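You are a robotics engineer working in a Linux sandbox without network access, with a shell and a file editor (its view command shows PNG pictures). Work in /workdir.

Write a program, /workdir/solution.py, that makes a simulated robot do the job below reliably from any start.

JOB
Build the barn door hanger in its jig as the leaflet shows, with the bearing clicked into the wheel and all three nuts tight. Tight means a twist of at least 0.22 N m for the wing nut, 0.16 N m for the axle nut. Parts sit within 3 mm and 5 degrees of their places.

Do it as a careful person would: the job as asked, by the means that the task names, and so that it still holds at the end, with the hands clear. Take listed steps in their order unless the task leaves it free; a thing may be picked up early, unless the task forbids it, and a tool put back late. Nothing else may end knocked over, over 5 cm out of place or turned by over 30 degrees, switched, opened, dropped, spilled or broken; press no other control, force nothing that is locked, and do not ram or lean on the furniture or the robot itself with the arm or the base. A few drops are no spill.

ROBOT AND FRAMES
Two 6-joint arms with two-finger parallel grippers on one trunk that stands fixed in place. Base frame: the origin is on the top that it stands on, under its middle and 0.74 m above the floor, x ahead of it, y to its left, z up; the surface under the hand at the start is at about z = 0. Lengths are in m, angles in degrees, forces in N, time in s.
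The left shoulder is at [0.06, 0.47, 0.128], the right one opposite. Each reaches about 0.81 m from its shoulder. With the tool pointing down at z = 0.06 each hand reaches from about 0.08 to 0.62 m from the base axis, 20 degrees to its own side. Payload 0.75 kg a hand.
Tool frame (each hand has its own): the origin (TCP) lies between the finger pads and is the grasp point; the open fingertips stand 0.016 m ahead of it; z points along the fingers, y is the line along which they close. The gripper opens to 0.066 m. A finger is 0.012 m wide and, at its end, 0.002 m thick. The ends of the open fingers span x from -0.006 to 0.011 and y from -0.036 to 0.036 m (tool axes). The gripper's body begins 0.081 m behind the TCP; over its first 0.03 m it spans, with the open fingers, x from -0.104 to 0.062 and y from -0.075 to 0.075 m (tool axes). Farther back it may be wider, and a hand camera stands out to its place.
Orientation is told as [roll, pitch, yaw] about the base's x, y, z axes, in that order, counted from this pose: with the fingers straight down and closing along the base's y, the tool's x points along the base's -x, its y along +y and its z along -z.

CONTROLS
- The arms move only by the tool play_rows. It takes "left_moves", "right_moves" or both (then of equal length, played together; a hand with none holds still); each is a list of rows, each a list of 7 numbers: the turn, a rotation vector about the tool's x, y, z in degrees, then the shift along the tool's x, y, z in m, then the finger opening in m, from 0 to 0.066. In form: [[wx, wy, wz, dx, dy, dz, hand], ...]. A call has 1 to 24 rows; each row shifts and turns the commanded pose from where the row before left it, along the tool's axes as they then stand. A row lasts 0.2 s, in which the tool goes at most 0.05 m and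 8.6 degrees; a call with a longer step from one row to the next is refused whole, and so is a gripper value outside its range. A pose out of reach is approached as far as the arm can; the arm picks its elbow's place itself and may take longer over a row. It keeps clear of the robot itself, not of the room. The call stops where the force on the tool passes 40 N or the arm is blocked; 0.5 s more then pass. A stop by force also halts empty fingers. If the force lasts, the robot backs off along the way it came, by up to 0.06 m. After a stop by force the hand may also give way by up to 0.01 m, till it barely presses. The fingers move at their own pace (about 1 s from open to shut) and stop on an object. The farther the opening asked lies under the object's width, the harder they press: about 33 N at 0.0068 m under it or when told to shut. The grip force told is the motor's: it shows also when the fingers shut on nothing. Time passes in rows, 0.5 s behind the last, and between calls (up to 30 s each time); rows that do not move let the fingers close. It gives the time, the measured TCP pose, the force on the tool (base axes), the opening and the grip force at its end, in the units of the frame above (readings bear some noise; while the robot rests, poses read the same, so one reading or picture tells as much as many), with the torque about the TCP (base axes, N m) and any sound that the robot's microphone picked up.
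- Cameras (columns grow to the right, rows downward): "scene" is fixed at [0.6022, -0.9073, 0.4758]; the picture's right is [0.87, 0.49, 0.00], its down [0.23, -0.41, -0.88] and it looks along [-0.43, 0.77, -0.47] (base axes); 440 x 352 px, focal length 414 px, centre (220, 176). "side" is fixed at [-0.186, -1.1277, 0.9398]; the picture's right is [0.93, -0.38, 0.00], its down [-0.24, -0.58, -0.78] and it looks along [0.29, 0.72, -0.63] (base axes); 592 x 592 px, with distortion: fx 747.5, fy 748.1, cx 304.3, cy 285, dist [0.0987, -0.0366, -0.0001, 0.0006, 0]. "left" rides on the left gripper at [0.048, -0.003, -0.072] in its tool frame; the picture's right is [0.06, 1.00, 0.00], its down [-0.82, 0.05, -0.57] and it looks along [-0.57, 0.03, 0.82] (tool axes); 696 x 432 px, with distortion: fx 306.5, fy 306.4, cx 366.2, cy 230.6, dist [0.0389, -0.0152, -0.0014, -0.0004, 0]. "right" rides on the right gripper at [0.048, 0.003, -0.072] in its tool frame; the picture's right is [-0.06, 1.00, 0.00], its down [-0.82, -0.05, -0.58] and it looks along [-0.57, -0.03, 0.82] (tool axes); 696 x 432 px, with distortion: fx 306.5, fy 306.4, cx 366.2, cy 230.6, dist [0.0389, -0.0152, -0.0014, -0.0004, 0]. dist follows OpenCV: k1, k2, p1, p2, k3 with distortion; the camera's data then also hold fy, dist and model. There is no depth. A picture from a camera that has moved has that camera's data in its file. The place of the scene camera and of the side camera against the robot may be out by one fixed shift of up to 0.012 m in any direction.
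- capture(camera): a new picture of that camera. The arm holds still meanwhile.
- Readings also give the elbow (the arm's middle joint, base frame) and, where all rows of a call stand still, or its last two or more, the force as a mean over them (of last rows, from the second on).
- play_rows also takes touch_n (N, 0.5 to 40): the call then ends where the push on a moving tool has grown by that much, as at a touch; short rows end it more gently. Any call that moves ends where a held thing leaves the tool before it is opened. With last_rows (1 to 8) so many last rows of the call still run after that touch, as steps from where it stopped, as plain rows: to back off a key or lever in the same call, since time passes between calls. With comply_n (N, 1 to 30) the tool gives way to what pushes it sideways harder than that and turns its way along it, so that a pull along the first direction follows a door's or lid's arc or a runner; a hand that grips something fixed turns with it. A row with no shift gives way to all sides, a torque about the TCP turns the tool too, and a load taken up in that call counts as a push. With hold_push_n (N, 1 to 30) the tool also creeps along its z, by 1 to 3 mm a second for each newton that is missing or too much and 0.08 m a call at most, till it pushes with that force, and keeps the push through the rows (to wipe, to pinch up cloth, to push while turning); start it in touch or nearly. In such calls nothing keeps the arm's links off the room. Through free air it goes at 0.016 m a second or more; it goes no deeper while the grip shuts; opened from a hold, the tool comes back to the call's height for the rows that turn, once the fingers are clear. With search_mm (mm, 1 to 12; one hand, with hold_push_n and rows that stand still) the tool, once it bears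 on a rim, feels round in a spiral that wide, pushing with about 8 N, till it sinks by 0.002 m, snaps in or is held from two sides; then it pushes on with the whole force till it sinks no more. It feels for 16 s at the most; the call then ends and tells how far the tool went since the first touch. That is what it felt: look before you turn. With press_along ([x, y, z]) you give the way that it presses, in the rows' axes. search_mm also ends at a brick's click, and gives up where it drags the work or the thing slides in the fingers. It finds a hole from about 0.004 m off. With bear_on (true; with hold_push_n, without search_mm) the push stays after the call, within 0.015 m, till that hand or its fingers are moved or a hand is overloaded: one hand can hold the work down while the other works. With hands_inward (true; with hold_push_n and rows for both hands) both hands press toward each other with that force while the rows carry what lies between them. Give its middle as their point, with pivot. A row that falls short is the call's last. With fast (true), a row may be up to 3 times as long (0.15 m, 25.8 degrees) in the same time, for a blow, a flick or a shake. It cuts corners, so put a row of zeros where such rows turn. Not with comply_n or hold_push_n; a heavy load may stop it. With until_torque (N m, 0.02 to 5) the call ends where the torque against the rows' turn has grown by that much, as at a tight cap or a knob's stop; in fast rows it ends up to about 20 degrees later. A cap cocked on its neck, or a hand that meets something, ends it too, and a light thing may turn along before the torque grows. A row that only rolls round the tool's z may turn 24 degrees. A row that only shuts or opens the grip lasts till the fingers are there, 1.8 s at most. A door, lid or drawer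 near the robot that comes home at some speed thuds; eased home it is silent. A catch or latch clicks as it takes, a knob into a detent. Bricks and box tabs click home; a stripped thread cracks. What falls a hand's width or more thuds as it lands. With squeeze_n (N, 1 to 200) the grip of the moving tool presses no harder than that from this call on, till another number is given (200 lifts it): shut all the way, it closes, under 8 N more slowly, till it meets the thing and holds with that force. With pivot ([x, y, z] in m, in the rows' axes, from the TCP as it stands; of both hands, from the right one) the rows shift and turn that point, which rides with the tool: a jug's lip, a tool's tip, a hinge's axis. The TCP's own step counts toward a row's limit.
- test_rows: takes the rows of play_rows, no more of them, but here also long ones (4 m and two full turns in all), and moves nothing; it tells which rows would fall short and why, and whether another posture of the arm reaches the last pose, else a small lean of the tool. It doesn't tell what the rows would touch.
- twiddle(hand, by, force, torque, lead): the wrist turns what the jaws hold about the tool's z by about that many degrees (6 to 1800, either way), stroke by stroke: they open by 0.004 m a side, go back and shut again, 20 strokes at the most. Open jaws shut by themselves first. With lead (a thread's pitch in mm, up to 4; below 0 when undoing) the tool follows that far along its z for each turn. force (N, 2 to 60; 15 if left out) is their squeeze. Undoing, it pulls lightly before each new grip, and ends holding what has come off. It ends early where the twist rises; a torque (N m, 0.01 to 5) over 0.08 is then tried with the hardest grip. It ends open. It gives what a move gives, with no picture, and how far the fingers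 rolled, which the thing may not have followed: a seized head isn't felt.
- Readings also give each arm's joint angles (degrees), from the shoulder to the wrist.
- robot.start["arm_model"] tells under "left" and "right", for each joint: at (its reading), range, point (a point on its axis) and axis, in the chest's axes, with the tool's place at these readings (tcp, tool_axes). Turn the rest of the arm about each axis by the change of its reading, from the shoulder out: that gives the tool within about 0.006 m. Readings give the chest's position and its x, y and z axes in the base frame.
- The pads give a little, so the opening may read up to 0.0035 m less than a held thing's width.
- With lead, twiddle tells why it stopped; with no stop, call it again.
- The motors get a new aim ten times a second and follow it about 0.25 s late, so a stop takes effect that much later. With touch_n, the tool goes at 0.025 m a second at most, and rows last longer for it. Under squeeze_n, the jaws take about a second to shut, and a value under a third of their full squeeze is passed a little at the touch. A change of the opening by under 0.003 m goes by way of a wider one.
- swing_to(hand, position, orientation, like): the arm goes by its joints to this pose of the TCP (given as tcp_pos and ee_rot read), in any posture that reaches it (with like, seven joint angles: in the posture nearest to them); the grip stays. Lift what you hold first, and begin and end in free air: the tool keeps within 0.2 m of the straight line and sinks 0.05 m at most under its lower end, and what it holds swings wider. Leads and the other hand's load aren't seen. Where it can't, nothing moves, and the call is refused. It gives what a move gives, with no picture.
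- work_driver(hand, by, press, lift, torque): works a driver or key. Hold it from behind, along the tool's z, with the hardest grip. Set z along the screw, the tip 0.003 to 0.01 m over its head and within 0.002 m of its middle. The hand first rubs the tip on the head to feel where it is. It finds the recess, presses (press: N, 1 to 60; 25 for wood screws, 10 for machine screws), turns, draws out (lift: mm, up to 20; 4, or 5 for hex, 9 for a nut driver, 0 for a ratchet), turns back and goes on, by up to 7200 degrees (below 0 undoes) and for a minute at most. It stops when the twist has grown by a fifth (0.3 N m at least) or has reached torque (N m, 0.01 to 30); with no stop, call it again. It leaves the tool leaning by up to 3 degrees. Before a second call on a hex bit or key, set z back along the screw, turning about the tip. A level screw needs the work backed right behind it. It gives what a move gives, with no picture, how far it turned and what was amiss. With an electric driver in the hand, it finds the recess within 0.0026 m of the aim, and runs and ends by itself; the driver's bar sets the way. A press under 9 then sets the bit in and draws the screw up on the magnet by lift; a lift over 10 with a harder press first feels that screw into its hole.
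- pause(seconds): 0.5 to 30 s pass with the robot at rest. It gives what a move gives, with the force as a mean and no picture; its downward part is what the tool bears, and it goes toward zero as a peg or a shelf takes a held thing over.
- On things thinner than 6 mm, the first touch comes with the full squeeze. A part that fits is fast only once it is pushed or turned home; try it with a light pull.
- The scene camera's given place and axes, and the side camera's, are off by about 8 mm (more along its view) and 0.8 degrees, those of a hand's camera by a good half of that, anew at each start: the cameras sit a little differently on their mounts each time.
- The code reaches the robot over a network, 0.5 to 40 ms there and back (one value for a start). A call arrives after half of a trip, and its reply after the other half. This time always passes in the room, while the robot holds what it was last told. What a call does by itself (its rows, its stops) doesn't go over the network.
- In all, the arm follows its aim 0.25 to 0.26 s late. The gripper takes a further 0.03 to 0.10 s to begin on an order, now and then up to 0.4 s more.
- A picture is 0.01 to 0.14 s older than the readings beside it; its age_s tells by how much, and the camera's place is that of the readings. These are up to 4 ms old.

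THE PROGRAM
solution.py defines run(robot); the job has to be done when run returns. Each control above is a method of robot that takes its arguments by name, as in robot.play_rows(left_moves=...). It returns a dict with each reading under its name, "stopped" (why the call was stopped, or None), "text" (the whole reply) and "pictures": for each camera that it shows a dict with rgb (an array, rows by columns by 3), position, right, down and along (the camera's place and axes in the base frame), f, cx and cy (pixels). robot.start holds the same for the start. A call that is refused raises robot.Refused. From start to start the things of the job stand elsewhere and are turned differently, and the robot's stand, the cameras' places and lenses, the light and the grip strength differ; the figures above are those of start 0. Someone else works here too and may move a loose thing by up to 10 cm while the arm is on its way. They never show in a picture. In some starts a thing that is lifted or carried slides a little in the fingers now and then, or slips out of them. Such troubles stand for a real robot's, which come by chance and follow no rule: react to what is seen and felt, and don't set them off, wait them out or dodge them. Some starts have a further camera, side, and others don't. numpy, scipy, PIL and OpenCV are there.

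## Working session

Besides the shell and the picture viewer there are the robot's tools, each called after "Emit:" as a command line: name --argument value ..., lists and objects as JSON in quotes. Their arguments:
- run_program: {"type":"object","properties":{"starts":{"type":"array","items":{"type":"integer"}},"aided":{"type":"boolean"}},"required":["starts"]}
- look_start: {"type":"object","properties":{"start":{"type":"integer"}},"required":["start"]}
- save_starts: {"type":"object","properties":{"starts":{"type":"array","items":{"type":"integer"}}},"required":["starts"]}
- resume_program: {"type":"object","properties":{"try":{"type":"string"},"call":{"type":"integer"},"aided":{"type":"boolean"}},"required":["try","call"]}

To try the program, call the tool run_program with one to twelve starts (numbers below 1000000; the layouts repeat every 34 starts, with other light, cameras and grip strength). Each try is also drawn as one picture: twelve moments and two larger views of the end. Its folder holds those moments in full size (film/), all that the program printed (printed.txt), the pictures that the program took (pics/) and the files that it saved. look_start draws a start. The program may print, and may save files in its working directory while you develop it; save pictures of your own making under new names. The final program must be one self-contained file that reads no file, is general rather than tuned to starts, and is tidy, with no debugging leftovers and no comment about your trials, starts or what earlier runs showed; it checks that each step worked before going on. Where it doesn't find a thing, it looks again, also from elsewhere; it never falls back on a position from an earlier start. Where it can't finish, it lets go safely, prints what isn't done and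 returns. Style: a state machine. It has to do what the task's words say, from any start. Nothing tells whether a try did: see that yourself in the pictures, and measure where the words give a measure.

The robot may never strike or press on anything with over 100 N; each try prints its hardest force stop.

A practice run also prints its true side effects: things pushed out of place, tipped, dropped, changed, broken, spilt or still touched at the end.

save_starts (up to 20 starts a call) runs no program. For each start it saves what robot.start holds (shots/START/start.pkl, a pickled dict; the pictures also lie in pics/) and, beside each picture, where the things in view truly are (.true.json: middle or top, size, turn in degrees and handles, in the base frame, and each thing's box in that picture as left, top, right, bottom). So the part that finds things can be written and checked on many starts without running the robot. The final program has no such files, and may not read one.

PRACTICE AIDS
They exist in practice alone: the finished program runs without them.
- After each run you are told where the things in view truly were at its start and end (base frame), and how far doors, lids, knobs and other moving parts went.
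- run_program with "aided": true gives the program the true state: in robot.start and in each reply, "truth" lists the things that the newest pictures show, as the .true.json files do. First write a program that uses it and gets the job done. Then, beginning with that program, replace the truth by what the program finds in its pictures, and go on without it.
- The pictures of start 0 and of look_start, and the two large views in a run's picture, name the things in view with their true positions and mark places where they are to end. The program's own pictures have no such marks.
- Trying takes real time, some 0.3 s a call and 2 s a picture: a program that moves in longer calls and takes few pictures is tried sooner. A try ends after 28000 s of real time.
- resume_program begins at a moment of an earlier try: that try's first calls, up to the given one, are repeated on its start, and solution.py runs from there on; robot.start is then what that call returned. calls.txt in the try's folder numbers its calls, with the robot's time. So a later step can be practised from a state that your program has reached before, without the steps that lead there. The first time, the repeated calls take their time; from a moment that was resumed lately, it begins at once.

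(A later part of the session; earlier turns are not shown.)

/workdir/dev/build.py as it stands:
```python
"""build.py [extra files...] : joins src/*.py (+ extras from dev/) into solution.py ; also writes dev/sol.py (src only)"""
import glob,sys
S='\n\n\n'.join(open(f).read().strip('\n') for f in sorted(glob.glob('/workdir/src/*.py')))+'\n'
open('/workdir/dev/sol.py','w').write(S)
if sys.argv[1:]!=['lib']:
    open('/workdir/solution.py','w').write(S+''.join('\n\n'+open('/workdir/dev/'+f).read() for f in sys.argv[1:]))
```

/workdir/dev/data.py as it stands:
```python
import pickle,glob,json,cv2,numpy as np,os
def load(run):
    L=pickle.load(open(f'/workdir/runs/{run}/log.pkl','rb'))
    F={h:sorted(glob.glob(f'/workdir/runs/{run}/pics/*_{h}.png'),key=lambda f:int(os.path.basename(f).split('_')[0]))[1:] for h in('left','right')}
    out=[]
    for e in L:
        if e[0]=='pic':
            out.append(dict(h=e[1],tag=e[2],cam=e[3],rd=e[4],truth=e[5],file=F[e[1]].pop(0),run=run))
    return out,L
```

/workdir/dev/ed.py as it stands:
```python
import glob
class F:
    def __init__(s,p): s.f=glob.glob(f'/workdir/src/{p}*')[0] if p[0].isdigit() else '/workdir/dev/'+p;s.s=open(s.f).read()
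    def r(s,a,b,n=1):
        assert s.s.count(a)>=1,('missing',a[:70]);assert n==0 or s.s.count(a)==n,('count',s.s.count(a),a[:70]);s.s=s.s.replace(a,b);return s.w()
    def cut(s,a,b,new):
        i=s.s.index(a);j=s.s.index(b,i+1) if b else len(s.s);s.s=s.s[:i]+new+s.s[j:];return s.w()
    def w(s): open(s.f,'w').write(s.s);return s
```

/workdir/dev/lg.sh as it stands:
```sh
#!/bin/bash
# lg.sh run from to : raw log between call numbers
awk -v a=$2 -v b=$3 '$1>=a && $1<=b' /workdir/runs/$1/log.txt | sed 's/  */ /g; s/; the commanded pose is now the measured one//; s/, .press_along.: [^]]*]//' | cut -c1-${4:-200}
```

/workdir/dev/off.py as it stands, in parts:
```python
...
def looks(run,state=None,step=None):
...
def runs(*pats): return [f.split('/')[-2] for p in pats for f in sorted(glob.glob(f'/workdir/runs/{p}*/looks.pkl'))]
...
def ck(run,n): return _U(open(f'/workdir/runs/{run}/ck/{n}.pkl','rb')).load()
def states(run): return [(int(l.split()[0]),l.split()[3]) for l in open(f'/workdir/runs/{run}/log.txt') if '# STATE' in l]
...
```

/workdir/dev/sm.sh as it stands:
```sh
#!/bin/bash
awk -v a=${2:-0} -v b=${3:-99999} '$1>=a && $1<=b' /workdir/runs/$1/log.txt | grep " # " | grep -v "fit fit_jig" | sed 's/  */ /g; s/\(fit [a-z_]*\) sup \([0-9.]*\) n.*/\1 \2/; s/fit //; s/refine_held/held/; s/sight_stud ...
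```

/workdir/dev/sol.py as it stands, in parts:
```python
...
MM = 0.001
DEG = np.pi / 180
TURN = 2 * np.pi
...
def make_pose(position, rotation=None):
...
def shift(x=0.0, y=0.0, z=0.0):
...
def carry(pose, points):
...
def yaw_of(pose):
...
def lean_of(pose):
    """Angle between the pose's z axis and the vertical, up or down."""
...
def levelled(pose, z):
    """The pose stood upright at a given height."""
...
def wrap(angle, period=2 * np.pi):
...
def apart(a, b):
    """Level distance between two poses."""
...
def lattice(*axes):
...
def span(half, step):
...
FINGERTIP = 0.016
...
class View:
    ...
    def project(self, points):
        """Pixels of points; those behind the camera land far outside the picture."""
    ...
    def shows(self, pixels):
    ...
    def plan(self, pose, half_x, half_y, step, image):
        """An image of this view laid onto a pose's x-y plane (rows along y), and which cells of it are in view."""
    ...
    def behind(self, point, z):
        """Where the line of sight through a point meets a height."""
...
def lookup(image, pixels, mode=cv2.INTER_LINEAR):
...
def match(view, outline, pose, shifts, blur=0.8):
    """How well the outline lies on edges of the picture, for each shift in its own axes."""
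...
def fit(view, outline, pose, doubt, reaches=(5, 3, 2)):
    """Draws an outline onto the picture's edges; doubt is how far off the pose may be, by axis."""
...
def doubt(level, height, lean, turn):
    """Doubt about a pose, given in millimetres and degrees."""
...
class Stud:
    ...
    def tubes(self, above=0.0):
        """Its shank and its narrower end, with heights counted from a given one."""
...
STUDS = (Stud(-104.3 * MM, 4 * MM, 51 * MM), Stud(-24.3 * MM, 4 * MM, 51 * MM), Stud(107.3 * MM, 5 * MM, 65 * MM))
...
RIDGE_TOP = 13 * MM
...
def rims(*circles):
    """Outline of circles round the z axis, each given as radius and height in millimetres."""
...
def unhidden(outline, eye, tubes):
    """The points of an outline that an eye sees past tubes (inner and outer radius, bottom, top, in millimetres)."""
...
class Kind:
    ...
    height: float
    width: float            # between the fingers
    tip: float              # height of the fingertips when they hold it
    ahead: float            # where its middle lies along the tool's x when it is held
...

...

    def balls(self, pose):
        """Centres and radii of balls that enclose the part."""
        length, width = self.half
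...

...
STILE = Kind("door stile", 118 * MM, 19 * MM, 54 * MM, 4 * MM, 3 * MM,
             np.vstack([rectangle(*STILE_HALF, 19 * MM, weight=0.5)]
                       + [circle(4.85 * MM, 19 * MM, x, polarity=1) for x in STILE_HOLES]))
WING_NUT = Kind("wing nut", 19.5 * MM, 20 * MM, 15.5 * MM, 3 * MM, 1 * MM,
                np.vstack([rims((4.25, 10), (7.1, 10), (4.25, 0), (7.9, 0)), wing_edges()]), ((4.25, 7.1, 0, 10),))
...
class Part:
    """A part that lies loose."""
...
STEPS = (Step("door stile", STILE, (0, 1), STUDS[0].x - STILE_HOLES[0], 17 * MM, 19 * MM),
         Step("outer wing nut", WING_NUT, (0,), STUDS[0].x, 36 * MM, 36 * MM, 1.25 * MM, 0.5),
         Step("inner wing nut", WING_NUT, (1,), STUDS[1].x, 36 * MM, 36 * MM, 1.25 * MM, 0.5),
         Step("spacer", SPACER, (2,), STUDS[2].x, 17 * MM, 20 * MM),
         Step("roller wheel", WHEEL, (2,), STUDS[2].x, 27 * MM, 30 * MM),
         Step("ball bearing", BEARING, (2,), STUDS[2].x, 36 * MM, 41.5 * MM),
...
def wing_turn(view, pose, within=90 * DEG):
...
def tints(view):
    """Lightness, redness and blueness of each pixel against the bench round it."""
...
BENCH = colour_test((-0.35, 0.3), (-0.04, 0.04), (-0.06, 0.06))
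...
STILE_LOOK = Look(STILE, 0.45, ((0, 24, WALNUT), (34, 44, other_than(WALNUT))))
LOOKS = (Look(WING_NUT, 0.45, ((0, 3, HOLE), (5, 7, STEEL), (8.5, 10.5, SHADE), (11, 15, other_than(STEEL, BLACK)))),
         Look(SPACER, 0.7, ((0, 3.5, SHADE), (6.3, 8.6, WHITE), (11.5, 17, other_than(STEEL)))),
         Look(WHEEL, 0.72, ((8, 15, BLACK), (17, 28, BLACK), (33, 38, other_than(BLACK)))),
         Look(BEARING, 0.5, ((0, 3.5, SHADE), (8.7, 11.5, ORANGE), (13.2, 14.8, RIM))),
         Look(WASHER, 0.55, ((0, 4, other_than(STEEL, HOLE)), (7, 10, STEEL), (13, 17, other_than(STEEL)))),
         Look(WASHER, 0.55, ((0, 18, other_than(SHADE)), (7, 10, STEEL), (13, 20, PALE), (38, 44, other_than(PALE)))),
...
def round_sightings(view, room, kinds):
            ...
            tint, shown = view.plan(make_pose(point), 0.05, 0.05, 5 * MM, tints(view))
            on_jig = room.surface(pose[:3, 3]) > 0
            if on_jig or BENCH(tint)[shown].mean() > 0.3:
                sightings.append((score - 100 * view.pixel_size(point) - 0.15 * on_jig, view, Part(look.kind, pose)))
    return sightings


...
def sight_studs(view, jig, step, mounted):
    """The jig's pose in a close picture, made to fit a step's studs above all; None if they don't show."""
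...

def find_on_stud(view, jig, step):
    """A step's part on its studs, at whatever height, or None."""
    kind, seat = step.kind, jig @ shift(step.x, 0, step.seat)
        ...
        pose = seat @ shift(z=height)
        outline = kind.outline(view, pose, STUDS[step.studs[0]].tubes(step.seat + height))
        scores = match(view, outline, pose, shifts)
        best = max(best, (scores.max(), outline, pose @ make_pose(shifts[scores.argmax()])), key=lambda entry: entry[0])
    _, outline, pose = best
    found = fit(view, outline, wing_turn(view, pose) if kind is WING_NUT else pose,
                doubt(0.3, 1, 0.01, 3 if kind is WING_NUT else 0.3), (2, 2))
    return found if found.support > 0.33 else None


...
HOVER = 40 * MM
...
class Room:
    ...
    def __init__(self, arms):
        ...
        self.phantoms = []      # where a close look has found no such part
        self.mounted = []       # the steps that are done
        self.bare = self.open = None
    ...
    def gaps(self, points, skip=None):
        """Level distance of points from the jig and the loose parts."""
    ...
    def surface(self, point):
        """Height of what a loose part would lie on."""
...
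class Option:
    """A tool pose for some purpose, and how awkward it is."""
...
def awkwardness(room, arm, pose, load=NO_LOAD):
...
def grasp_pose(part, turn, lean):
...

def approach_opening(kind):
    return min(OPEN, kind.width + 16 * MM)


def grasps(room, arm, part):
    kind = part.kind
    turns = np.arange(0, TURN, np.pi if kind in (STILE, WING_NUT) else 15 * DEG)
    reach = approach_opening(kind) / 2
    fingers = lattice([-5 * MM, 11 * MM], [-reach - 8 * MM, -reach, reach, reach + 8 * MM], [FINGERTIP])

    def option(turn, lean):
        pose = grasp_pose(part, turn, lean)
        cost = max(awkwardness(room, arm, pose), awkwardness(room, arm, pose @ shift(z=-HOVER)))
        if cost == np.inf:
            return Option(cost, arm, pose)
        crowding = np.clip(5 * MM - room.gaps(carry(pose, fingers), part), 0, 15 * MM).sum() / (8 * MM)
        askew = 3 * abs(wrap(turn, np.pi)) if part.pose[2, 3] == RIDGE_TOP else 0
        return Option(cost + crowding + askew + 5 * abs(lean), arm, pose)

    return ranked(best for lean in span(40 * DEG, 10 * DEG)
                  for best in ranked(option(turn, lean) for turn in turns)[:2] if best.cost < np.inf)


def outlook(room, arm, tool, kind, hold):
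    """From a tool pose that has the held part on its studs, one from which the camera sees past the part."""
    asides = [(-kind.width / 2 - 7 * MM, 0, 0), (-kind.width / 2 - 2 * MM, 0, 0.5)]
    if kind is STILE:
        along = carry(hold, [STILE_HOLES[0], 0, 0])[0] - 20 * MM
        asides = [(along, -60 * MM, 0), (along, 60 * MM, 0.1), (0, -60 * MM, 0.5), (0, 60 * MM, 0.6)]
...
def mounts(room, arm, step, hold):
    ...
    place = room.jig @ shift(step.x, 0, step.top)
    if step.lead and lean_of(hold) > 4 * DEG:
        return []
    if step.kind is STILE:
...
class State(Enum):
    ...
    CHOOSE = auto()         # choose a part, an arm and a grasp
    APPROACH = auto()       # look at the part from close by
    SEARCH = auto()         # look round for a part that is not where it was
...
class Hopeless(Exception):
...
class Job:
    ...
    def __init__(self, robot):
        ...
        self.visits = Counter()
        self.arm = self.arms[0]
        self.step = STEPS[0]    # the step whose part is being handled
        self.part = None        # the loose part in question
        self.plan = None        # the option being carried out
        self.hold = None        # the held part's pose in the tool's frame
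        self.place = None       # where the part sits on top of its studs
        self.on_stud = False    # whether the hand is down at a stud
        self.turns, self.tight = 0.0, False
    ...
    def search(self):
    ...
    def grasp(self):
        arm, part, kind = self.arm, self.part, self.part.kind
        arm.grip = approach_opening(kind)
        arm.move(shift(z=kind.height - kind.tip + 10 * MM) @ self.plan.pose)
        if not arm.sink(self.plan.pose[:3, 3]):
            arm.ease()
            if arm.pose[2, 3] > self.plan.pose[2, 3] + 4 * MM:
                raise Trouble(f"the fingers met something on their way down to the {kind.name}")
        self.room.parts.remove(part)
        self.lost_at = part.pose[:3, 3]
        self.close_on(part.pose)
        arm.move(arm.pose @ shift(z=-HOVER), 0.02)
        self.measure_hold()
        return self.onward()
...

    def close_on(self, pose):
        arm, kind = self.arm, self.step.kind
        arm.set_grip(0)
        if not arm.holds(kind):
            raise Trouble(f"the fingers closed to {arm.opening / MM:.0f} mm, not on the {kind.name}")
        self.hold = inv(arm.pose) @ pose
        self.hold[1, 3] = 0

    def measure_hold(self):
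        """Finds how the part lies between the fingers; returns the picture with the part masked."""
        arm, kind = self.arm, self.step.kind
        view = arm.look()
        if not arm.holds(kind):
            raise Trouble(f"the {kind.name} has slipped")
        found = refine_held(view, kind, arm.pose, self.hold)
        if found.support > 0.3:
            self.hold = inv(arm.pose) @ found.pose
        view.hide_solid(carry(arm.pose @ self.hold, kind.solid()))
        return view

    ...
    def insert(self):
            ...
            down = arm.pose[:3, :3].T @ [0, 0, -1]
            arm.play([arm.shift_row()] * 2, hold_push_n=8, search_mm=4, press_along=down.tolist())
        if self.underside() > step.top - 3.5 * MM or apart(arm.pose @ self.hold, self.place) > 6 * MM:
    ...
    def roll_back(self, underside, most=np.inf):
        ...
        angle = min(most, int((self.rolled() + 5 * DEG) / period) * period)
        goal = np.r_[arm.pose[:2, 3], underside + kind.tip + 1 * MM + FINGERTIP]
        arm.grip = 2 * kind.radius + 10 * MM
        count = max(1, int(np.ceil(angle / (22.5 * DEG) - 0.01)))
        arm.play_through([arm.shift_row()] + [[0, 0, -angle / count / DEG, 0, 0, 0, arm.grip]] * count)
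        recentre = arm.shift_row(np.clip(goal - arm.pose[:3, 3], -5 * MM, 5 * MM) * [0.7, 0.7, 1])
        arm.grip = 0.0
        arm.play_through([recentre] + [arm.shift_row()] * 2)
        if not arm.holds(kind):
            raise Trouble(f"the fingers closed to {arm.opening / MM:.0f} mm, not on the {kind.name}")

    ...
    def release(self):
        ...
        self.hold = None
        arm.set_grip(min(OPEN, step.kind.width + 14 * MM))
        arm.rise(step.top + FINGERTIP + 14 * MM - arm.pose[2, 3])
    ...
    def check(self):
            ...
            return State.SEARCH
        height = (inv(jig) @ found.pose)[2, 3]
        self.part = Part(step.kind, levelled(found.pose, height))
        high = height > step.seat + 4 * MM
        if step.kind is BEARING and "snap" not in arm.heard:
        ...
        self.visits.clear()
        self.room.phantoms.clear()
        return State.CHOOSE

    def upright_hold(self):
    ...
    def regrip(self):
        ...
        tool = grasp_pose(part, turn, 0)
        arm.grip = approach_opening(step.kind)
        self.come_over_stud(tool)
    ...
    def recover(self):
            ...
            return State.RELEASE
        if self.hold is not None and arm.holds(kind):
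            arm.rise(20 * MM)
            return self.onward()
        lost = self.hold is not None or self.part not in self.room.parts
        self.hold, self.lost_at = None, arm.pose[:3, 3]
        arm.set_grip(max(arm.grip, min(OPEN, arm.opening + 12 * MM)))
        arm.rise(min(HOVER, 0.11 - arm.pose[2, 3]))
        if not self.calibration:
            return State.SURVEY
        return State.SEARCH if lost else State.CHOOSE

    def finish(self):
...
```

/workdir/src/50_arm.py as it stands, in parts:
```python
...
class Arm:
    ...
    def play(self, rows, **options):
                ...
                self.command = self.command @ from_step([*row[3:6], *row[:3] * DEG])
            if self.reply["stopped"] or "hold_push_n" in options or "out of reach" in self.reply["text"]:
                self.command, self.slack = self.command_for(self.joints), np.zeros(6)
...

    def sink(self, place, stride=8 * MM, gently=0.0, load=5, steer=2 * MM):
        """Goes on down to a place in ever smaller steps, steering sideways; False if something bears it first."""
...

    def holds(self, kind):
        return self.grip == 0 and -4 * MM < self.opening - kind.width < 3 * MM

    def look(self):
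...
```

```bash
cd /workdir/dev && cat > t15.py <<'E'
from off import *
def face_share(view,kind,pose,step,jig):
    look=STILE_LOOK if kind is STILE else [l for l in LOOKS if l.kind is kind][0]
    inner,outer,test=look.rings[0 if kind is STILE else 1]
    ring=rims(*[(r,kind.face/MM) for r in np.linspace(max(inner,5),outer,3)])
    h=(inv(jig)@pose)[2,3]
    ring=unhidden(ring,carry(inv(pose),view.pose[:3,3]),STUDS[step.studs[0]].tubes(h))
    px=view.project(carry(pose,ring[:,:3]));s=view.shows(px)
    return test(lookup(tints(view),px))[s].mean() if s.any() else -1
from collections import defaultdict
P=defaultdict(list);A=defaultdict(list)
for run in runs(*sys.argv[1:]):
    for l,v in looks(run,'check'):
        i=l['step']
        for j,D in((i,P),(i+1,A)):
            if j>7 or j==3 and D is A: continue
            st=STEPS[j];jig=sight_studs(v,l['jig'],st,list(STEPS[:j+1]));jig=l['jig'] if jig is None else jig
            f=find_on_stud(v,jig,st)
            D[j].append((0,0,0) if f is None else (f.support,face_share(v,st.kind,f.pose,st,jig),((inv(jig)@f.pose)[2,3]-st.seat)*1e3))
for j in range(8):
    print(STEPS[j].name);p=np.array(P[j]);print('  present sup',np.sort(p[:,0])[:5],'col',np.sort(p[:,1])[:6],'h',np.sort(p[:,2])[[0,1,-2,-1]])
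    if A[j]: a=np.array(A[j]);print('  absent sup',np.sort(a[:,0])[-5:],'col',np.sort(a[:,1])[-6:])
E
time python3 t15.py 026 027
```

```text
door stile
  present sup [0.35 0.37 0.43 0.51 0.53] col [0.94 0.94 0.94 0.94 0.94 0.94] h [-0.19 -0.08  0.81  1.02]
outer wing nut
  present sup [0.48 0.49 0.51 0.51 0.52] col [0.75 0.82 0.83 0.86 0.89 0.94] h [-0.31  0.05  1.04  7.68]
  absent sup [0.   0.34 0.37 0.38 0.45] col [0.   0.   0.17 0.17 0.18 0.18]
inner wing nut
  present sup [0.46 0.47 0.49 0.49 0.5 ] col [0.77 0.86 0.95 0.95 0.96 0.96] h [-1.28 -1.16  1.32  5.  ]
  absent sup [0.   0.   0.   0.   0.41] col [0. 0. 0. 0. 0. 0.]
spacer
  present sup [0.51 0.58 0.63 0.68 0.68] col [0.96 0.98 0.99 0.99 0.99 0.99] h [-0.91 -0.63  3.02  4.71]
roller wheel
  present sup [0.46 0.47 0.48 0.48 0.51] col [0.98 0.98 0.98 0.99 0.99 0.99] h [0.24 0.35 1.12 1.31]
  absent sup [0 0 0 0 0] col [0 0 0 0 0 0]
ball bearing
  present sup [0.51 0.52 0.54 0.56 0.59] col [0.92 0.94 0.94 0.96 0.97 0.97] h [-1.07 -0.99  3.7   5.18]
  absent sup [0 0 0 0 0] col [0 0 0 0 0 0]
washer
  present sup [0.43 0.51 0.52 0.54 0.55] col [0.9  0.91 0.91 0.92 0.95 0.96] h [-0.01  0.03  1.43  2.61]
  absent sup [0.33 0.34 0.35 0.36 0.36] col [0.   0.   0.03 0.03 0.32 0.34]
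axle nut
  present sup [0.45 0.46 0.47 0.47 0.49] col [1. 1. 1. 1. 1. 1.] h [0.28 0.34 2.   2.02]
  absent sup [0.38 0.39 0.42 0.42 0.45] col [0.21 0.24 0.27 0.28 0.32 0.35]
real	0m21.951s
user	0m21.042s
sys	0m0.402s
```

```bash
cd /workdir/dev && cat > rep.py <<'E'
"""rep.py runs... : unusual states and worst figures of each try"""
import sys,glob,re,collections
for p in sys.argv[1:]:
  for f in sorted(glob.glob(f'/workdir/runs/{p}*/log.txt')):
    L=open(f).read().split('\n');out=[];cur='';step='';F=0;search=0;low=[];cal=''
    seen=collections.Counter()
    for l in L:
        m=re.match(r'(\d+) # STATE (\w+) (.*?) ?cpu',l)
        if m:
            cur,step=m[2],m[3].split(' ')[0][:5];seen[cur,step]+=1
            if cur in('RELAY','SEARCH','REGRIP','RECOVER') or cur in('SURVEY','CLICK','AIM','APPROACH') and seen[cur,step]>1 and not out[-1:]==['']: out.append(f'{cur[:5]}:{step}@{m[1]}')
        if 'search_mm' in l: out.append(f'seek:{step}@{l.split()[0]}')
        if 'out of reach' in l and 'allows' not in l: out.append(f'OOR:{step}@{l.split()[0]}')
        if "'heard'" in l and 'snap' not in l: out.append(f"HEARD@{l.split()[0]}:"+l.split("'heard'")[1][:50])
        m=re.search(r'\|F (\S+) (\S+) (\S+)',l)
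        if m and abs(float(m[3]))>abs(F): F=float(m[3]);Fw=f'{cur}:{step}'
        if '# cal ' in l: cal=max(map(float,l.split('[')[1].split(']')[0].split()))
        if 'Traceback' in l: out.append('CRASH')
    print(f.split('/')[-2][3:].replace('_start',''),'cal',cal,'Fz',F,Fw,'|',' '.join(out[:14]))
E
python3 rep.py 026 027
```

```text
107 cal 2.3 Fz 16.0 INSERT:door | RECOV:door@104 SEARC:door@107 APPRO:door@112 seek:ball@414
109 cal 1.3 Fz 17.0 INSERT:inner | 
110 cal 2.08 Fz 14.0 REGRIP:space | seek:door@132 SEARC:outer@143 APPRO:outer@149 seek:outer@187 REGRI:space@373
111 cal 2.05 Fz 16.0 CLICK:ball | 
112 cal 1.73 Fz 15.0 CLICK:ball | seek:space@339
116 cal 1.96 Fz 15.0 CLICK:ball | SEARC:inner@209 APPRO:inner@214 RECOV:inner@266 REGRI:inner@273 RECOV:ball@426 SEARC:ball@429 APPRO:ball@434 AIM:ball@446 OOR:washe@490
120 cal 2.65 Fz 19.0 GRASP:inner | RECOV:inner@223 APPRO:inner@227 RECOV:inner@238 APPRO:inner@242 RECOV:inner@252 APPRO:inner@256 RECOV:inner@267 APPRO:inner@271 RECOV:inner@281 APPRO:inner@285 RECOV:inner@294 APPRO:inner@298 RECOV:inner@309 APPRO:inner@313
124 cal 1.78 Fz 17.0 CLICK:ball | RELAY:inner@228 APPRO:inner@239 AIM:inner@254
126 cal 2.14 Fz 19.0 CLICK:ball | 
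127 cal 2.09 Fz 21.0 CLICK:ball | seek:rolle@367
128 cal 1.58 Fz 15.0 CLICK:ball | APPRO:space@300 SEARC:axle@482 APPRO:axle@487
130 cal 2.32 Fz 16.0 INSERT:axle | RECOV:washe@432 SEARC:washe@435 APPRO:washe@448 RECOV:washe@457 SEARC:washe@460 APPRO:washe@468 OOR:washe@473
133 cal 1.81 Fz 18.0 CLICK:ball | RELAY:outer@107 APPRO:outer@157 RECOV:outer@194 REGRI:outer@201 SEARC:space@340 APPRO:space@345
134 cal 1.44 Fz 17.0 CLICK:ball | 
```

```bash
cd /workdir && dev/lg.sh 027_start110 121 134 150 | grep -v "fit "; dev/lg.sh 027_start110 168 189 150 | grep -v "fit "; dev/sm.sh 027_start110 138 156 | cut -c1-200; dev/sm.sh 027_start128 476 494 | cut -c1-200; dev/sm.sh 027_start133 334 350 | cut -c1-250;  dev/sm.sh 027_start116 203 220 | cut -c1-250; dev/lg.sh 027_start116 486 492 330
```

```text
121 149s l nudge<sink<insert 1 | 245.0 -13.2 67.6 | -0.4 -11.6 -88.4 |F 1 -5 1 |T 0.09 |g 53.3 33 
122 149s l nudge<sink<insert 1 | 245.0 -13.2 67.5 | -0.4 -11.6 -88.4 |F 3 -8 4 |T 0.11 |g 53.3 33 
123 150s l nudge<sink<insert 1 | 245.0 -13.2 67.5 | -0.4 -11.7 -88.4 |F 4 -12 4 |T 0.07 |g 53.3 33 
124 151s l nudge<sink<insert 1 | 245.1 -13.2 67.5 | -0.4 -11.7 -88.4 |F 3 -10 4 |T 0.07 |g 53.3 33 
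125 152s l nudge<sink<insert 1 | 245.0 -13.1 67.6 | -0.3 -11.9 -88.4 |F 5 -12 4 |T 0.06 |g 53.3 33 
126 152s l nudge<sink<insert 1 | 245.0 -13.0 67.6 | -0.3 -12.0 -88.4 |F 4 -12 4 |T 0.10 |g 53.3 34 
127 153s l nudge<sink<insert 1 | 245.0 -12.9 67.6 | -0.2 -12.2 -88.5 |F 3 -12 5 |T 0.10 |g 53.3 32 
128 154s l nudge<sink<insert 1 | 245.0 -12.8 67.7 | -0.1 -12.5 -88.6 |F 3 -10 7 |T 0.11 |g 53.3 33 
129 154s l nudge<sink<insert 1 | 245.0 -12.7 67.7 | -0.1 -12.6 -88.5 |F 2 -9 8 |T 0.08 |g 53.3 33 
130 155s l nudge<sink<insert 1 | 245.4 -12.3 67.7 | 0.0 -12.9 -88.6 |F 2 -9 8 |T 0.07 |g 53.3 33 
131 156s l nudge<sink<insert 1 | 245.4 -12.2 67.7 | 0.0 -13.1 -88.6 |F 2 -8 10 |T -0.04 |g 53.3 33 
132 165s l insert 2 | 245.8 -13.7 33.4 | -0.5 -13.4 -88.5 |F 2 -5 3 |T 0.06 |g 53.3 32 {'hold_push_n': 8, 'search_mm': 4} {'stopped': 'stopped in row 
132 # under 16.5 off [ 0.6 -2.39 -34.52]
132 # STATE RELEASE door stile cpu 26
133 166s l set_grip<release 2 | 245.9 -14.1 33.4 | -0.4 -13.6 -88.5 |F 2 -4 1 |T 0.06 |g 66.0 0 
134 168s l move<rise<release 4 | 245.8 -13.5 75.4 | -0.4 -13.1 -88.8 |F 0 -0 -5 |T -0.11 |g 66.0 0 
134 # STATE CHECK door stile cpu 26
168 194s l move<aim 1 | 243.2 3.0 77.6 | -0.8 0.7 43.3 |F 0 -2 4 |T -0.06 |g 15.1 33 
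168 # plan left cost 0.16 [ -68.01 498.4 68.39 -109.98 -0.07 -0.11] stroke 220
168 # hold [ 0.14 0.02 17.39] under 62.1 yaw -180.0
168 # STATE INSERT outer wing nut cpu 29
169 195s l nudge<sink<insert 1 | 242.9 3.4 73.8 | -0.8 0.7 43.4 |F -0 -2 2 |T 0.03 |g 15.1 33 
170 196s l nudge<sink<insert 1 | 243.1 3.7 72.2 | -0.8 0.7 43.4 |F 0 -1 3 |T 0.04 |g 15.1 33 
171 197s l nudge<sink<insert 1 | 243.1 3.4 70.4 | -0.8 0.7 43.4 |F -1 -2 4 |T 0.02 |g 15.1 34 
172 197s l nudge<sink<insert 1 | 243.1 4.8 68.2 | -0.7 0.6 43.4 |F 0 -2 3 |T 0.07 |g 15.1 33 
173 198s l nudge<sink<insert 1 | 243.0 5.1 65.2 | -0.1 0.4 43.5 |F -6 11 -1 |T 0.05 |g 15.1 34 
174 199s l nudge<sink<insert 1 | 243.2 4.8 65.1 | -0.1 0.4 43.5 |F -5 13 1 |T 0.07 |g 15.1 33 
175 200s l nudge<sink<insert 1 | 244.0 2.9 65.3 | -0.3 0.5 43.5 |F -6 12 0 |T 0.09 |g 15.1 33 
176 200s l nudge<sink<insert 1 | 244.0 2.9 65.3 | -0.3 0.5 43.5 |F 0 -1 2 |T 0.05 |g 15.1 33 
177 201s l nudge<sink<insert 1 | 244.0 2.9 65.3 | -0.3 0.5 43.5 |F 3 -9 3 |T 0.07 |g 15.1 34 
178 202s l nudge<sink<insert 1 | 244.0 2.9 65.3 | -0.4 0.6 43.5 |F 5 -12 3 |T 0.09 |g 15.1 33 
179 202s l nudge<sink<insert 1 | 244.0 3.0 65.3 | -0.4 0.6 43.5 |F 4 -12 5 |T 0.06 |g 15.1 32 
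180 203s l nudge<sink<insert 1 | 244.0 3.1 65.4 | -0.6 0.7 43.5 |F 4 -12 4 |T 0.07 |g 15.1 33 
181 204s l nudge<sink<insert 1 | 243.9 3.4 65.4 | -0.8 0.8 43.5 |F 5 -13 4 |T 0.03 |g 15.1 33 
182 204s l nudge<sink<insert 1 | 243.7 3.5 65.1 | -1.0 0.8 43.5 |F 4 -11 6 |T 0.03 |g 15.1 33 
183 205s l nudge<sink<insert 1 | 243.7 3.7 65.1 | -1.0 0.8 43.5 |F 2 -10 7 |T 0.07 |g 15.1 34 
184 206s l nudge<sink<insert 1 | 243.7 3.8 65.1 | -1.2 0.9 43.5 |F -0 -3 6 |T 0.13 |g 15.1 33 
185 207s l nudge<sink<insert 1 | 243.8 3.9 65.1 | -1.2 0.9 43.4 |F 1 -5 9 |T 0.06 |g 15.1 33 
186 207s l nudge<sink<insert 1 | 243.8 3.9 65.0 | -1.2 0.9 43.4 |F 2 -5 11 |T 0.03 |g 15.1 33 
187 222s l insert 2 | 245.4 5.1 56.6 | 0.2 0.9 43.0 |F 5 -11 3 |T -0.04 |g 15.1 33 {'hold_push_n': 8, 'search_mm': 4} {'stopped': 'stopped in row 2 (l
188 223s l nudge<sink<lower 1 | 245.4 5.2 56.6 | -0.1 0.9 43.0 |F 4 -12 2 |T 0.02 |g 15.1 33 
189 223s l nudge<sink<lower 1 | 245.4 5.2 56.6 | -0.2 1.0 43.0 |F 4 -8 6 |T -0.04 |g 15.1 33 
 ss 0.71; ss 0.57; find_on_stud 0.63; height 17.4;
138 CHOOSE plan left cost 0.23 [-36.02 360.91 19. -52.02 0. 0. ];
140 APPROACH 
143 SEARCH parts axle nut[ 323. -395. 0.] roller wheel[ 345. -170. 0.] spacer[ 111. -359. 0.] washer[ 251. -420. 13.] ball bearing[ 202. -325. 0.] wing nut;
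147 CHOOSE plan left cost 0.24 [-45.05 399.17 19. -59.05 0. 0. ];
149 APPROACH refine 0.70;
153 GRASP 

 ss 0.94; ss 0.81; find_on_stud 0.43; height 45.9;
478 CHOOSE plan left cost 0.70 [-122.85 364.85 19. -2.85 0. 0. ];
479 APPROACH 
482 SEARCH parts axle nut[-191. 212. 0.];
486 CHOOSE plan left cost 0.70 [-134.23 361.44 19. 0.77 0. 0. ];
487 APPROACH refine 0.73;
491 GRASP 

 ss 0.77; ss 0.54; find_on_stud 0.55; height 35.4;
334 CHOOSE plan right cost 0.02 [ 46.34 340.51 19. 16.34 0. 0. ];
337 APPROACH 
340 SEARCH parts axle nut[ 290. -511. 0.] ball bearing[ 129. -273. 0.] roller wheel[ 292. -133. 0.] washer[ 201. -422. 13.] spacer[ 340. -184. 0.];
344 CHOOSE plan right cost 0.00 [ 45.6 403.5 19. 0.6 0. 0. ];
345 APPROACH refine 0.71;
349 GRASP 

 ss 0.86; ss 0.57; find_on_stud 0.57; height 36.2;
205 CHOOSE plan left cost 0.44 [-73.16 302.89 19. 38.84 0. 0. ];
206 APPROACH 
209 SEARCH parts roller wheel[ 267. -293. 0.] spacer[ 250. -365. 0.] axle nut[ 44. -244. 0.] washer[ 201. -425. 13.] ball bearing[317. -26. 0.] wing nut[ 8;
213 CHOOSE plan left cost 0.40 [-85.37 272.35 19. 12.63 0. 0. ];
214 APPROACH refine 0.69;
218 GRASP 

486 601s r travel<approach 12 | 199.7 -421.0 70.1 | 0.8 2.2 -0.6 |F 5 3 1 |T -0.05 |g 66.0 0 
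487 602s r look<look<approach 1 | 199.6 -421.0 70.0 | 0.8 2.2 -0.7 |F 4 3 0 |T -0.05 |g 66.0 0 
488 # fit refine sup 0.57 n 105 [ 0.06 0.02 -0.75 -0. -0.01 -0. ]
488 # fit refine sup 0.34 n 105 [-0.1 0.1 0.83 -0. -0.01 -0. ]
489 allows<approach test_rows every row is in reach
489 # STATE GRASP washer cpu 35
490 603s r move<grasp 1 | 193.0 -425.4 46.9 | 1.2 2.2 -1.1 |F 1 2 3 |T -0.08 |g 38.0 0 {'right hand out of reach, approached as far as the arm can': "row 1 (row 1: the arm would meet the robot's body; short by 0.005 m and 0.0 degrees)"}
491 604s r nudge<sink<grasp 1 | 195.0 -424.5 39.2 | 1.3 2.2 -1.2 |F 2 1 3 |T 0.05 |g 38.0 0 
492 604s r nudge<sink<grasp 1 | 197.0 -423.1 33.5 | 1.3 2.2 -1.1 |F 2 -1 4 |T 0.14 |g 38.0 0 
```

```bash
cd /workdir/dev && python3 - <<'E'
from ed import F
f=F('30')
f.r('''    def balls(self, pose):
''','''    def girth(self, hold):
        """Its width between the fingers when it has this pose in the tool's frame."""
        return 2 * self.radius if self is WING_NUT and abs(hold[1, 0]) > 0.7 else self.width

    def balls(self, pose):
''')
f.r("    width: float            # between the fingers\n","    width: float\n")
f=F('40')
f.r('''            on_jig = room.surface(pose[:3, 3]) > 0
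            if on_jig or BENCH(tint)[shown].mean() > 0.3:
''','''            on_jig = room.surface(pose[:3, 3]) > 0
            mounted = any(apart(make_pose(view.behind(point, done.seat + done.kind.face)), room.jig @ shift(done.x)) < 12 * MM
                          for done in room.mounted[1:])
            if not mounted and (on_jig or BENCH(tint)[shown].mean() > 0.3):
''')
f.r('''def find_on_stud(view, jig, step):
''','''def shows_face(view, kind, pose, others):
    """Whether the face round a part's hole has its colour in a picture, where other tubes do not hide it."""
    inner, outer, test = next((look.rings[1] for look in LOOKS if look.kind is kind), STILE_LOOK.rings[0])
    face = rims(*[(radius, kind.face / MM) for radius in np.linspace(max(inner, 5), outer, 3)])
    pixels = view.project(carry(pose, unhidden(face, carry(inv(pose), view.pose[:3, 3]), others)[:, :3]))
    shown = view.shows(pixels)
    return test(lookup(tints(view), pixels)) @ shown > 0.55 * shown.sum()


def find_on_stud(view, jig, step):
''')
f.r('''        outline = kind.outline(view, pose, STUDS[step.studs[0]].tubes(step.seat + height))
        scores = match(view, outline, pose, shifts)
        best = max(best, (scores.max(), outline, pose @ make_pose(shifts[scores.argmax()])), key=lambda entry: entry[0])
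    _, outline, pose = best
    found = fit(view, outline, wing_turn(view, pose) if kind is WING_NUT else pose,
                doubt(0.3, 1, 0.01, 3 if kind is WING_NUT else 0.3), (2, 2))
    return found if found.support > 0.33 else None''','''        stud = STUDS[step.studs[0]].tubes(step.seat + height)
        scores = match(view, kind.outline(view, pose, stud), pose, shifts)
        best = max(best, (scores.max(), stud, pose @ make_pose(shifts[scores.argmax()])), key=lambda entry: entry[0])
    _, stud, pose = best
    if kind is WING_NUT:
        pose = wing_turn(view, pose)
    found = fit(view, kind.outline(view, pose, stud), pose, doubt(0.3, 1, 0.01, 3 if kind is WING_NUT else 0.3), (2, 2))
    return found if found.support > 0.2 and shows_face(view, kind, found.pose, stud) else None''')
f=F('50')
f.r('''    def sink(self, place,''','''    def settle(self, place):
        """Nudges the tool through free air till it is at a place."""
        for _ in range(5):
            miss = place - self.pose[:3, 3]
            if abs(miss).max() < 1.3 * MM:
                return
            self.nudge(np.clip(0.7 * miss, -4 * MM, 4 * MM))

    def sink(self, place,''')
f.r('''    def holds(self, kind):
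        return self.grip == 0 and -4 * MM < self.opening - kind.width < 3 * MM
''','''    def holds(self, width):
        return self.grip == 0 and -4 * MM < self.opening - width < 2 * MM
''')
f=F('60')
f.r('''        self.mounted = [] ''','''        self.misses = []        # tool poses of grasps that have failed
        self.mounted = [] ''')
f.r('''def approach_opening(kind):
    return min(OPEN, kind.width + 16 * MM)
''','''def opening_round(width):
    return min(OPEN, width + 13 * MM)
''')
f.cut('def grasps(room, arm, part):','def outlook(','''def grasps(room, arm, part):
    """Tool poses round a loose part. A wing nut that lies close by something can be taken from tip to tip."""
    kind = part.kind
    turns = np.arange(0, TURN, {STILE: np.pi, WING_NUT: np.pi / 2}.get(kind, 15 * DEG))

    def option(turn, lean):
        pose = grasp_pose(part, turn, lean)
        cost = max(awkwardness(room, arm, pose), awkwardness(room, arm, pose @ shift(z=-HOVER)))
        if cost == np.inf:
            return Option(cost, arm, pose)
        reach = opening_round(kind.girth(inv(pose) @ part.pose)) / 2
        fingers = lattice([-5 * MM, 11 * MM], [-reach - 7 * MM, -reach, reach, reach + 7 * MM], [FINGERTIP])
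        crowding = np.interp(room.gaps(carry(pose, fingers), part).min() / MM, [-20, -3, 0, 8], [14, 6, 2, 0])
        askew = 3 * abs(wrap(turn, np.pi)) if part.pose[2, 3] == RIDGE_TOP else 0
        failed = sum(apart(pose, miss) < 15 * MM and abs(wrap(yaw_of(pose) - yaw_of(miss), np.pi)) < 10 * DEG
                     for miss in room.misses)
        return Option(cost + crowding + askew + 2.5 * failed + 5 * abs(lean), arm, pose)

    return ranked(best for lean in span(40 * DEG, 10 * DEG)
                  for best in ranked(option(turn, lean) for turn in turns)[:4 if kind is WING_NUT else 2]
                  if best.cost < np.inf)


''')
f.r('''    if step.lead and lean_of(hold) > 4 * DEG:
''','''    if step.lead and (lean_of(hold) > 4 * DEG or step.kind.girth(hold) > step.kind.width):
''')
f=F('70')
f.r('''        arm.grip = approach_opening(kind)
        arm.move(shift(z=kind.height - kind.tip + 10 * MM) @ self.plan.pose)
        if not arm.sink(self.plan.pose[:3, 3]):
            arm.ease()
            if arm.pose[2, 3] > self.plan.pose[2, 3] + 4 * MM:
                raise Trouble(f"the fingers met something on their way down to the {kind.name}")
        self.room.parts.remove(part)
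        self.lost_at = part.pose[:3, 3]
        self.close_on(part.pose)
        arm.move(arm.pose @ shift(z=-HOVER), 0.02)
''','''        above = shift(z=kind.height - kind.tip + 10 * MM) @ self.plan.pose
        self.room.misses.append(self.plan.pose)
        arm.grip = opening_round(kind.girth(inv(self.plan.pose) @ part.pose))
        arm.move(above)
        arm.settle(above[:3, 3])
        if not arm.sink(self.plan.pose[:3, 3]):
            arm.ease()
        if norm(arm.pose[:3, 3] - self.plan.pose[:3, 3]) > 4.5 * MM:
            raise Trouble(f"the fingers did not get down round the {kind.name}")
        self.close_on(part.pose)
        self.room.misses.pop()
        self.room.parts.remove(part)
        arm.move(arm.pose @ shift(z=-HOVER), 0.02)
''')
f.cut('    def close_on(self, pose):','    def measure_hold','''    def close_on(self, pose):
        """Shuts the fingers on the part; a little higher if they meet what it lies on."""
        arm, kind, opening = self.arm, self.step.kind, self.arm.grip
        width = kind.girth(inv(arm.pose) @ pose)
        arm.set_grip(0)
        for _ in range(3):
            if arm.opening > width + 2 * MM:
                arm.set_grip(opening)
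                arm.nudge([0, 0, 1.2 * MM])
                arm.set_grip(0)
        if not arm.holds(width):
            raise Trouble(f"the fingers closed to {arm.opening / MM:.0f} mm, not on the {kind.name}")
        self.hold = inv(arm.pose) @ pose
        self.hold[1, 3] = 0

    def holding(self):
        return self.hold is not None and self.arm.holds(self.step.kind.girth(self.hold))

''')
f.r('''        if not arm.holds(kind):
            raise Trouble(f"the {kind.name} has slipped")''','''        if not self.holding():
            raise Trouble(f"the {kind.name} has slipped")''')
f.r('''        self.hold = None
        arm.set_grip(approach_opening(kind))
''','''        self.hold = None
        arm.set_grip(opening_round(arm.opening))
''')
f.r('arm.set_grip(min(OPEN, step.kind.width + 14 * MM))','arm.set_grip(opening_round(step.kind.width))')
f.r('arm.grip = approach_opening(step.kind)','arm.grip = opening_round(step.kind.width)')
f.r('''        goal = np.r_[arm.pose[:2, 3], underside + kind.tip + 1 * MM + FINGERTIP]
''','')
f.r('''        recentre = arm.shift_row(np.clip(goal - arm.pose[:3, 3], -5 * MM, 5 * MM) * [0.7, 0.7, 1])
        arm.grip = 0.0
        arm.play_through([recentre] + [arm.shift_row()] * 2)
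        if not arm.holds(kind):
''','''        arm.settle(np.r_[self.place[:2, 3] - kind.ahead * arm.pose[:2, 0], underside + kind.tip + FINGERTIP])
        arm.set_grip(0)
        if not self.holding():
''')
f.r('''        if self.hold is not None and arm.holds(kind):
            arm.rise(20 * MM)
            return self.onward()
        lost = self.hold is not None or self.part not in self.room.parts
        self.hold, self.lost_at = None, arm.pose[:3, 3]
        arm.set_grip(max(arm.grip, min(OPEN, arm.opening + 12 * MM)))
        arm.rise(min(HOVER, 0.11 - arm.pose[2, 3]))
        if not self.calibration:
            return State.SURVEY
        return State.SEARCH if lost else State.CHOOSE
''','''        if self.holding():
            arm.rise(20 * MM)
            return self.onward()
        lost = self.hold is not None
        self.hold, self.tight, self.lost_at = None, False, arm.pose[:3, 3]
        arm.set_grip(max(arm.grip, opening_round(arm.opening) * (arm.grip == 0)))
        arm.rise(min(HOVER, 0.11 - arm.pose[2, 3]))
        if not self.calibration:
            return State.SURVEY
        if lost:
            return State.CHECK if apart(arm.pose, self.room.jig @ shift(self.step.x)) < 40 * MM else State.SEARCH
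        return State.CHOOSE
''')
f.r('''        arm, kind = self.arm, self.step.kind
        arm.play([arm.shift_row()])
''','''        arm = self.arm
        arm.play([arm.shift_row()])
''')
f.r('''        self.room.phantoms.clear()
''','''        self.room.phantoms.clear()
        self.room.misses.clear()
''')
f.r('''        height = (inv(jig) @ found.pose)[2, 3]
''','''        height = (inv(jig) @ found.pose)[2, 3]
        self.place = levelled(jig @ shift(step.x, 0, step.top), step.top)
''')
E
cat > t16.py <<'E'
"""offset of the nut's axis (self.place) in the tool frame while gripped / at closing"""
from off import *
for run in runs(*sys.argv[1:]):
    M=pickle.load(open(f'/workdir/runs/{run}/moves.pkl','rb'));S=states(run);out=[]
    for (n,s),(n2,_) in zip(S,S[1:]):
        if s!='SCREW': continue
        job=ck(run,n)[0];a=job.arm;G=[];O=[];prev=None
        for N,name,k,rd,stop in M:
            if n<N<=n2:
                a.read(rd);p=a.pose;d=p[:2,:2].T@(job.place[:2,3]-p[:2,3])*1e3
                if a.opening<0.032 and prev is not None and prev[1]>0.036: G.append(d);O.append(prev[0])
                prev=(d,a.opening)
        if len(G)>2: G=np.array(G);O=np.array(O);out.append(f'{job.step.name[:2]} open x {O[:,0].min():.1f}..{O[:,0].max():.1f} y {O[:,1].min():.1f}..{O[:,1].max():.1f} shut y {G[:,1].mean():.1f}')
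    print(run[9:],' | '.join(out))
E
python3 t16.py 027
```

```text
110 ou open x 0.1..1.3 y -2.0..0.3 shut y -0.5 | in open x -2.2..3.3 y -3.5..0.5 shut y -0.5 | ax open x -0.1..2.1 y -2.6..-0.3 shut y -0.6
111 ou open x -1.4..1.2 y -3.1..1.2 shut y 0.5 | in open x -1.0..2.0 y -1.7..1.3 shut y 0.3 | ax open x -0.6..1.0 y -1.9..0.6 shut y 0.1
112 ou open x 0.1..2.8 y -2.6..1.2 shut y -0.0 | in open x -1.0..2.1 y -2.6..0.2 shut y -0.8 | ax open x 0.1..2.8 y -1.6..0.3 shut y -0.1
116 ou open x -0.1..0.6 y -2.1..0.7 shut y -0.6 | in open x -0.8..3.0 y -2.7..0.7 shut y -0.1 | in open x -0.7..0.8 y -2.4..0.2 shut y -1.3 | ax open x -0.0..2.3 y -2.9..-0.4 shut y -1.1
120 ou open x 0.1..1.4 y -1.4..1.0 shut y -0.0
124 ou open x -1.0..2.1 y -2.8..0.6 shut y -0.2 | in open x -0.5..0.9 y -2.6..-0.4 shut y -1.1 | ax open x -0.4..1.9 y -2.0..0.6 shut y -0.0
126 ou open x -0.2..1.3 y -2.1..1.5 shut y -0.1 | in open x 0.4..1.6 y -2.1..0.2 shut y -1.2 | ax open x 0.2..1.6 y -1.4..0.2 shut y -0.8
127 ou open x -1.6..0.6 y -1.2..2.1 shut y 0.4 | in open x -0.1..1.1 y -6.6..1.7 shut y 0.2 | ax open x 1.4..4.4 y -2.2..0.7 shut y -0.2
128 ou open x -0.0..2.9 y -2.6..1.7 shut y 0.1 | in open x -0.1..1.0 y -2.1..-0.2 shut y -1.0 | ax open x -1.5..2.0 y -0.2..2.0 shut y 0.6
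130 ou open x -0.1..1.7 y -3.3..0.6 shut y -0.2 | in open x 0.4..2.0 y -4.4..0.6 shut y -0.2 | ax open x 0.3..2.7 y -4.0..-0.9 shut y -0.9
133 ou open x 0.6..2.0 y -1.5..1.5 shut y -0.2 | in open x -0.0..2.3 y -3.2..-0.2 shut y -1.2 | ax open x -0.4..1.1 y -2.8..-0.6 shut y -0.5
134 ou open x -1.0..1.1 y -2.8..0.7 shut y -0.3 | in open x -1.4..1.3 y -3.1..0.0 shut y -0.5 | ax open x 0.7..3.8 y -1.9..-0.7 shut y -0.6
```

```bash
cd /workdir/dev && python3 - <<'E'
from ed import F
f=F('70')
f.r('''        self.plan = self.first_allowed(mounts(self.room, arm, step, self.upright_hold()))
        arm.grip = OPEN
''','''        arm.grip = OPEN
''')
f.cut('    def upright_hold(self):','    def come_over_stud','''    def plan_upright(self):
        """Chooses a pose for the empty hand, upright over the part on its stud."""
        part = Part(self.step.kind, self.room.jig)
        holds = [inv(grasp_pose(part, turn, 0)) @ part.pose for turn in (0, np.pi)]
        self.plan = self.first_allowed([option for arm in sorted(self.arms, key=lambda one: one is not self.arm)
                                        for option in ranked(option for hold in holds
                                                             for option in mounts(self.room, arm, self.step, hold))[:6]])
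        if self.plan is None:
            raise Hopeless("no hand gets over its stud")

''')
f.r('''        arm, step = self.arm, self.step
        tool = (make_pose(self.part''','''        self.plan_upright()
        arm, step = self.arm, self.step
        tool = (make_pose(self.part''')
f.r('''        arm, step, part = self.arm, self.step, self.part
        turn = yaw_of''','''        self.plan_upright()
        arm, step, part = self.arm, self.step, self.part
        turn = yaw_of''')
f.r('''        self.done.append(step)
''','''        self.done.append(step)
        self.turns = 0.0
''')
E
cd .. && python3 dev/build.py h.py g.py && python3 -m pyflakes dev/sol.py 2>&1 | head
```

```text
python3.13: No module named pyflakes
```

Emit:
run_program --starts '[120,130]'

```text
start 120: the program ran to its end; ended at 726 s after 585 calls; force stops 0; side effects: none; picture: runs/028_start120/film.png
truly, at the start (base frame, m): door stile middle [0.414, 0.184, 0.01], turned -145.0 degrees; spacer middle [0.293, -0.377, 0.005], turned -94.0 degrees; roller wheel middle [0.379, -0.291, 0.008], turned 43.0 degrees; washer middle [0.245, -0.425, 0.015], turned -90.0 degrees; wing nut middle [0.306, 0.051, 0.01], turned 114.0 degrees; wing nut middle [0.05, 0.195, 0.01], turned -84.0 degrees; ball bearing middle [0.099, -0.207, 0.005], turned -79.0 degrees; axle nut middle [0.42, -0.112, 0.007], turned 1.0 degrees; hanger strap middle [0.245, -0.099, 0.039], turned -90.0 degrees; leaflet middle [0.598, -0.422, 0.133], turned -101.0 degrees
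truly, at the end (base frame, m): door stile middle [0.246, -0.015, 0.026], turned -91.0 degrees; spacer middle [0.245, -0.206, 0.022], turned -54.0 degrees; roller wheel middle [0.244, -0.206, 0.035], turned 64.0 degrees; washer middle [0.244, -0.207, 0.047], turned -35.0 degrees; wing nut middle [0.245, -0.076, 0.046], turned -43.0 degrees; wing nut middle [0.245, 0.004, 0.046], turned 12.0 degrees; ball bearing middle [0.244, -0.206, 0.041], turned -102.0 degrees; axle nut middle [0.244, -0.207, 0.056], turned 164.0 degrees; leaflet middle [0.598, -0.422, 0.133], turned -101.0 degrees
door stile: done
outer wing nut: done
inner wing nut: done
spacer: done
roller wheel: done
ball bearing: done
washer: done
axle nut: done
the hanger is built

start 130: the program ran to its end; ended at 784 s after 617 calls; force stops 0; side effects: none; picture: runs/028_start130/film.png
truly, at the start (base frame, m): door stile middle [0.296, 0.059, 0.01], turned -66.0 degrees; spacer middle [0.079, -0.225, 0.005], turned 34.0 degrees; roller wheel middle [0.24, -0.269, 0.008], turned -24.0 degrees; washer middle [0.138, -0.377, 0.015], turned -95.0 degrees; wing nut middle [0.273, 0.328, 0.01], turned 35.0 degrees; wing nut middle [0.251, 0.236, 0.01], turned 167.0 degrees; ball bearing middle [0.283, -0.103, 0.005], turned -15.0 degrees; axle nut middle [0.302, -0.362, 0.007], turned 113.0 degrees; hanger strap middle [0.145, -0.049, 0.039], turned -90.0 degrees; leaflet middle [0.486, -0.405, 0.133], turned -103.0 degrees
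truly, at the end (base frame, m): door stile middle [0.146, 0.034, 0.026], turned -90.0 degrees; spacer middle [0.144, -0.156, 0.022], turned 36.0 degrees; roller wheel middle [0.145, -0.155, 0.035], turned 21.0 degrees; washer middle [0.145, -0.155, 0.047], turned -64.0 degrees; wing nut middle [0.145, -0.025, 0.046], turned -2.0 degrees; wing nut middle [0.145, 0.055, 0.046], turned -179.0 degrees; ball bearing middle [0.145, -0.155, 0.041], turned 0.0 degrees; axle nut middle [0.144, -0.156, 0.056], turned -51.0 degrees; leaflet middle [0.486, -0.405, 0.133], turned -103.0 degrees
door stile: done
outer wing nut: done
inner wing nut: done
spacer: done
roller wheel: done
ball bearing: done
regrip: the fingers closed to 0 mm, not on the washer
washer: done
axle nut: done
the hanger is built
```

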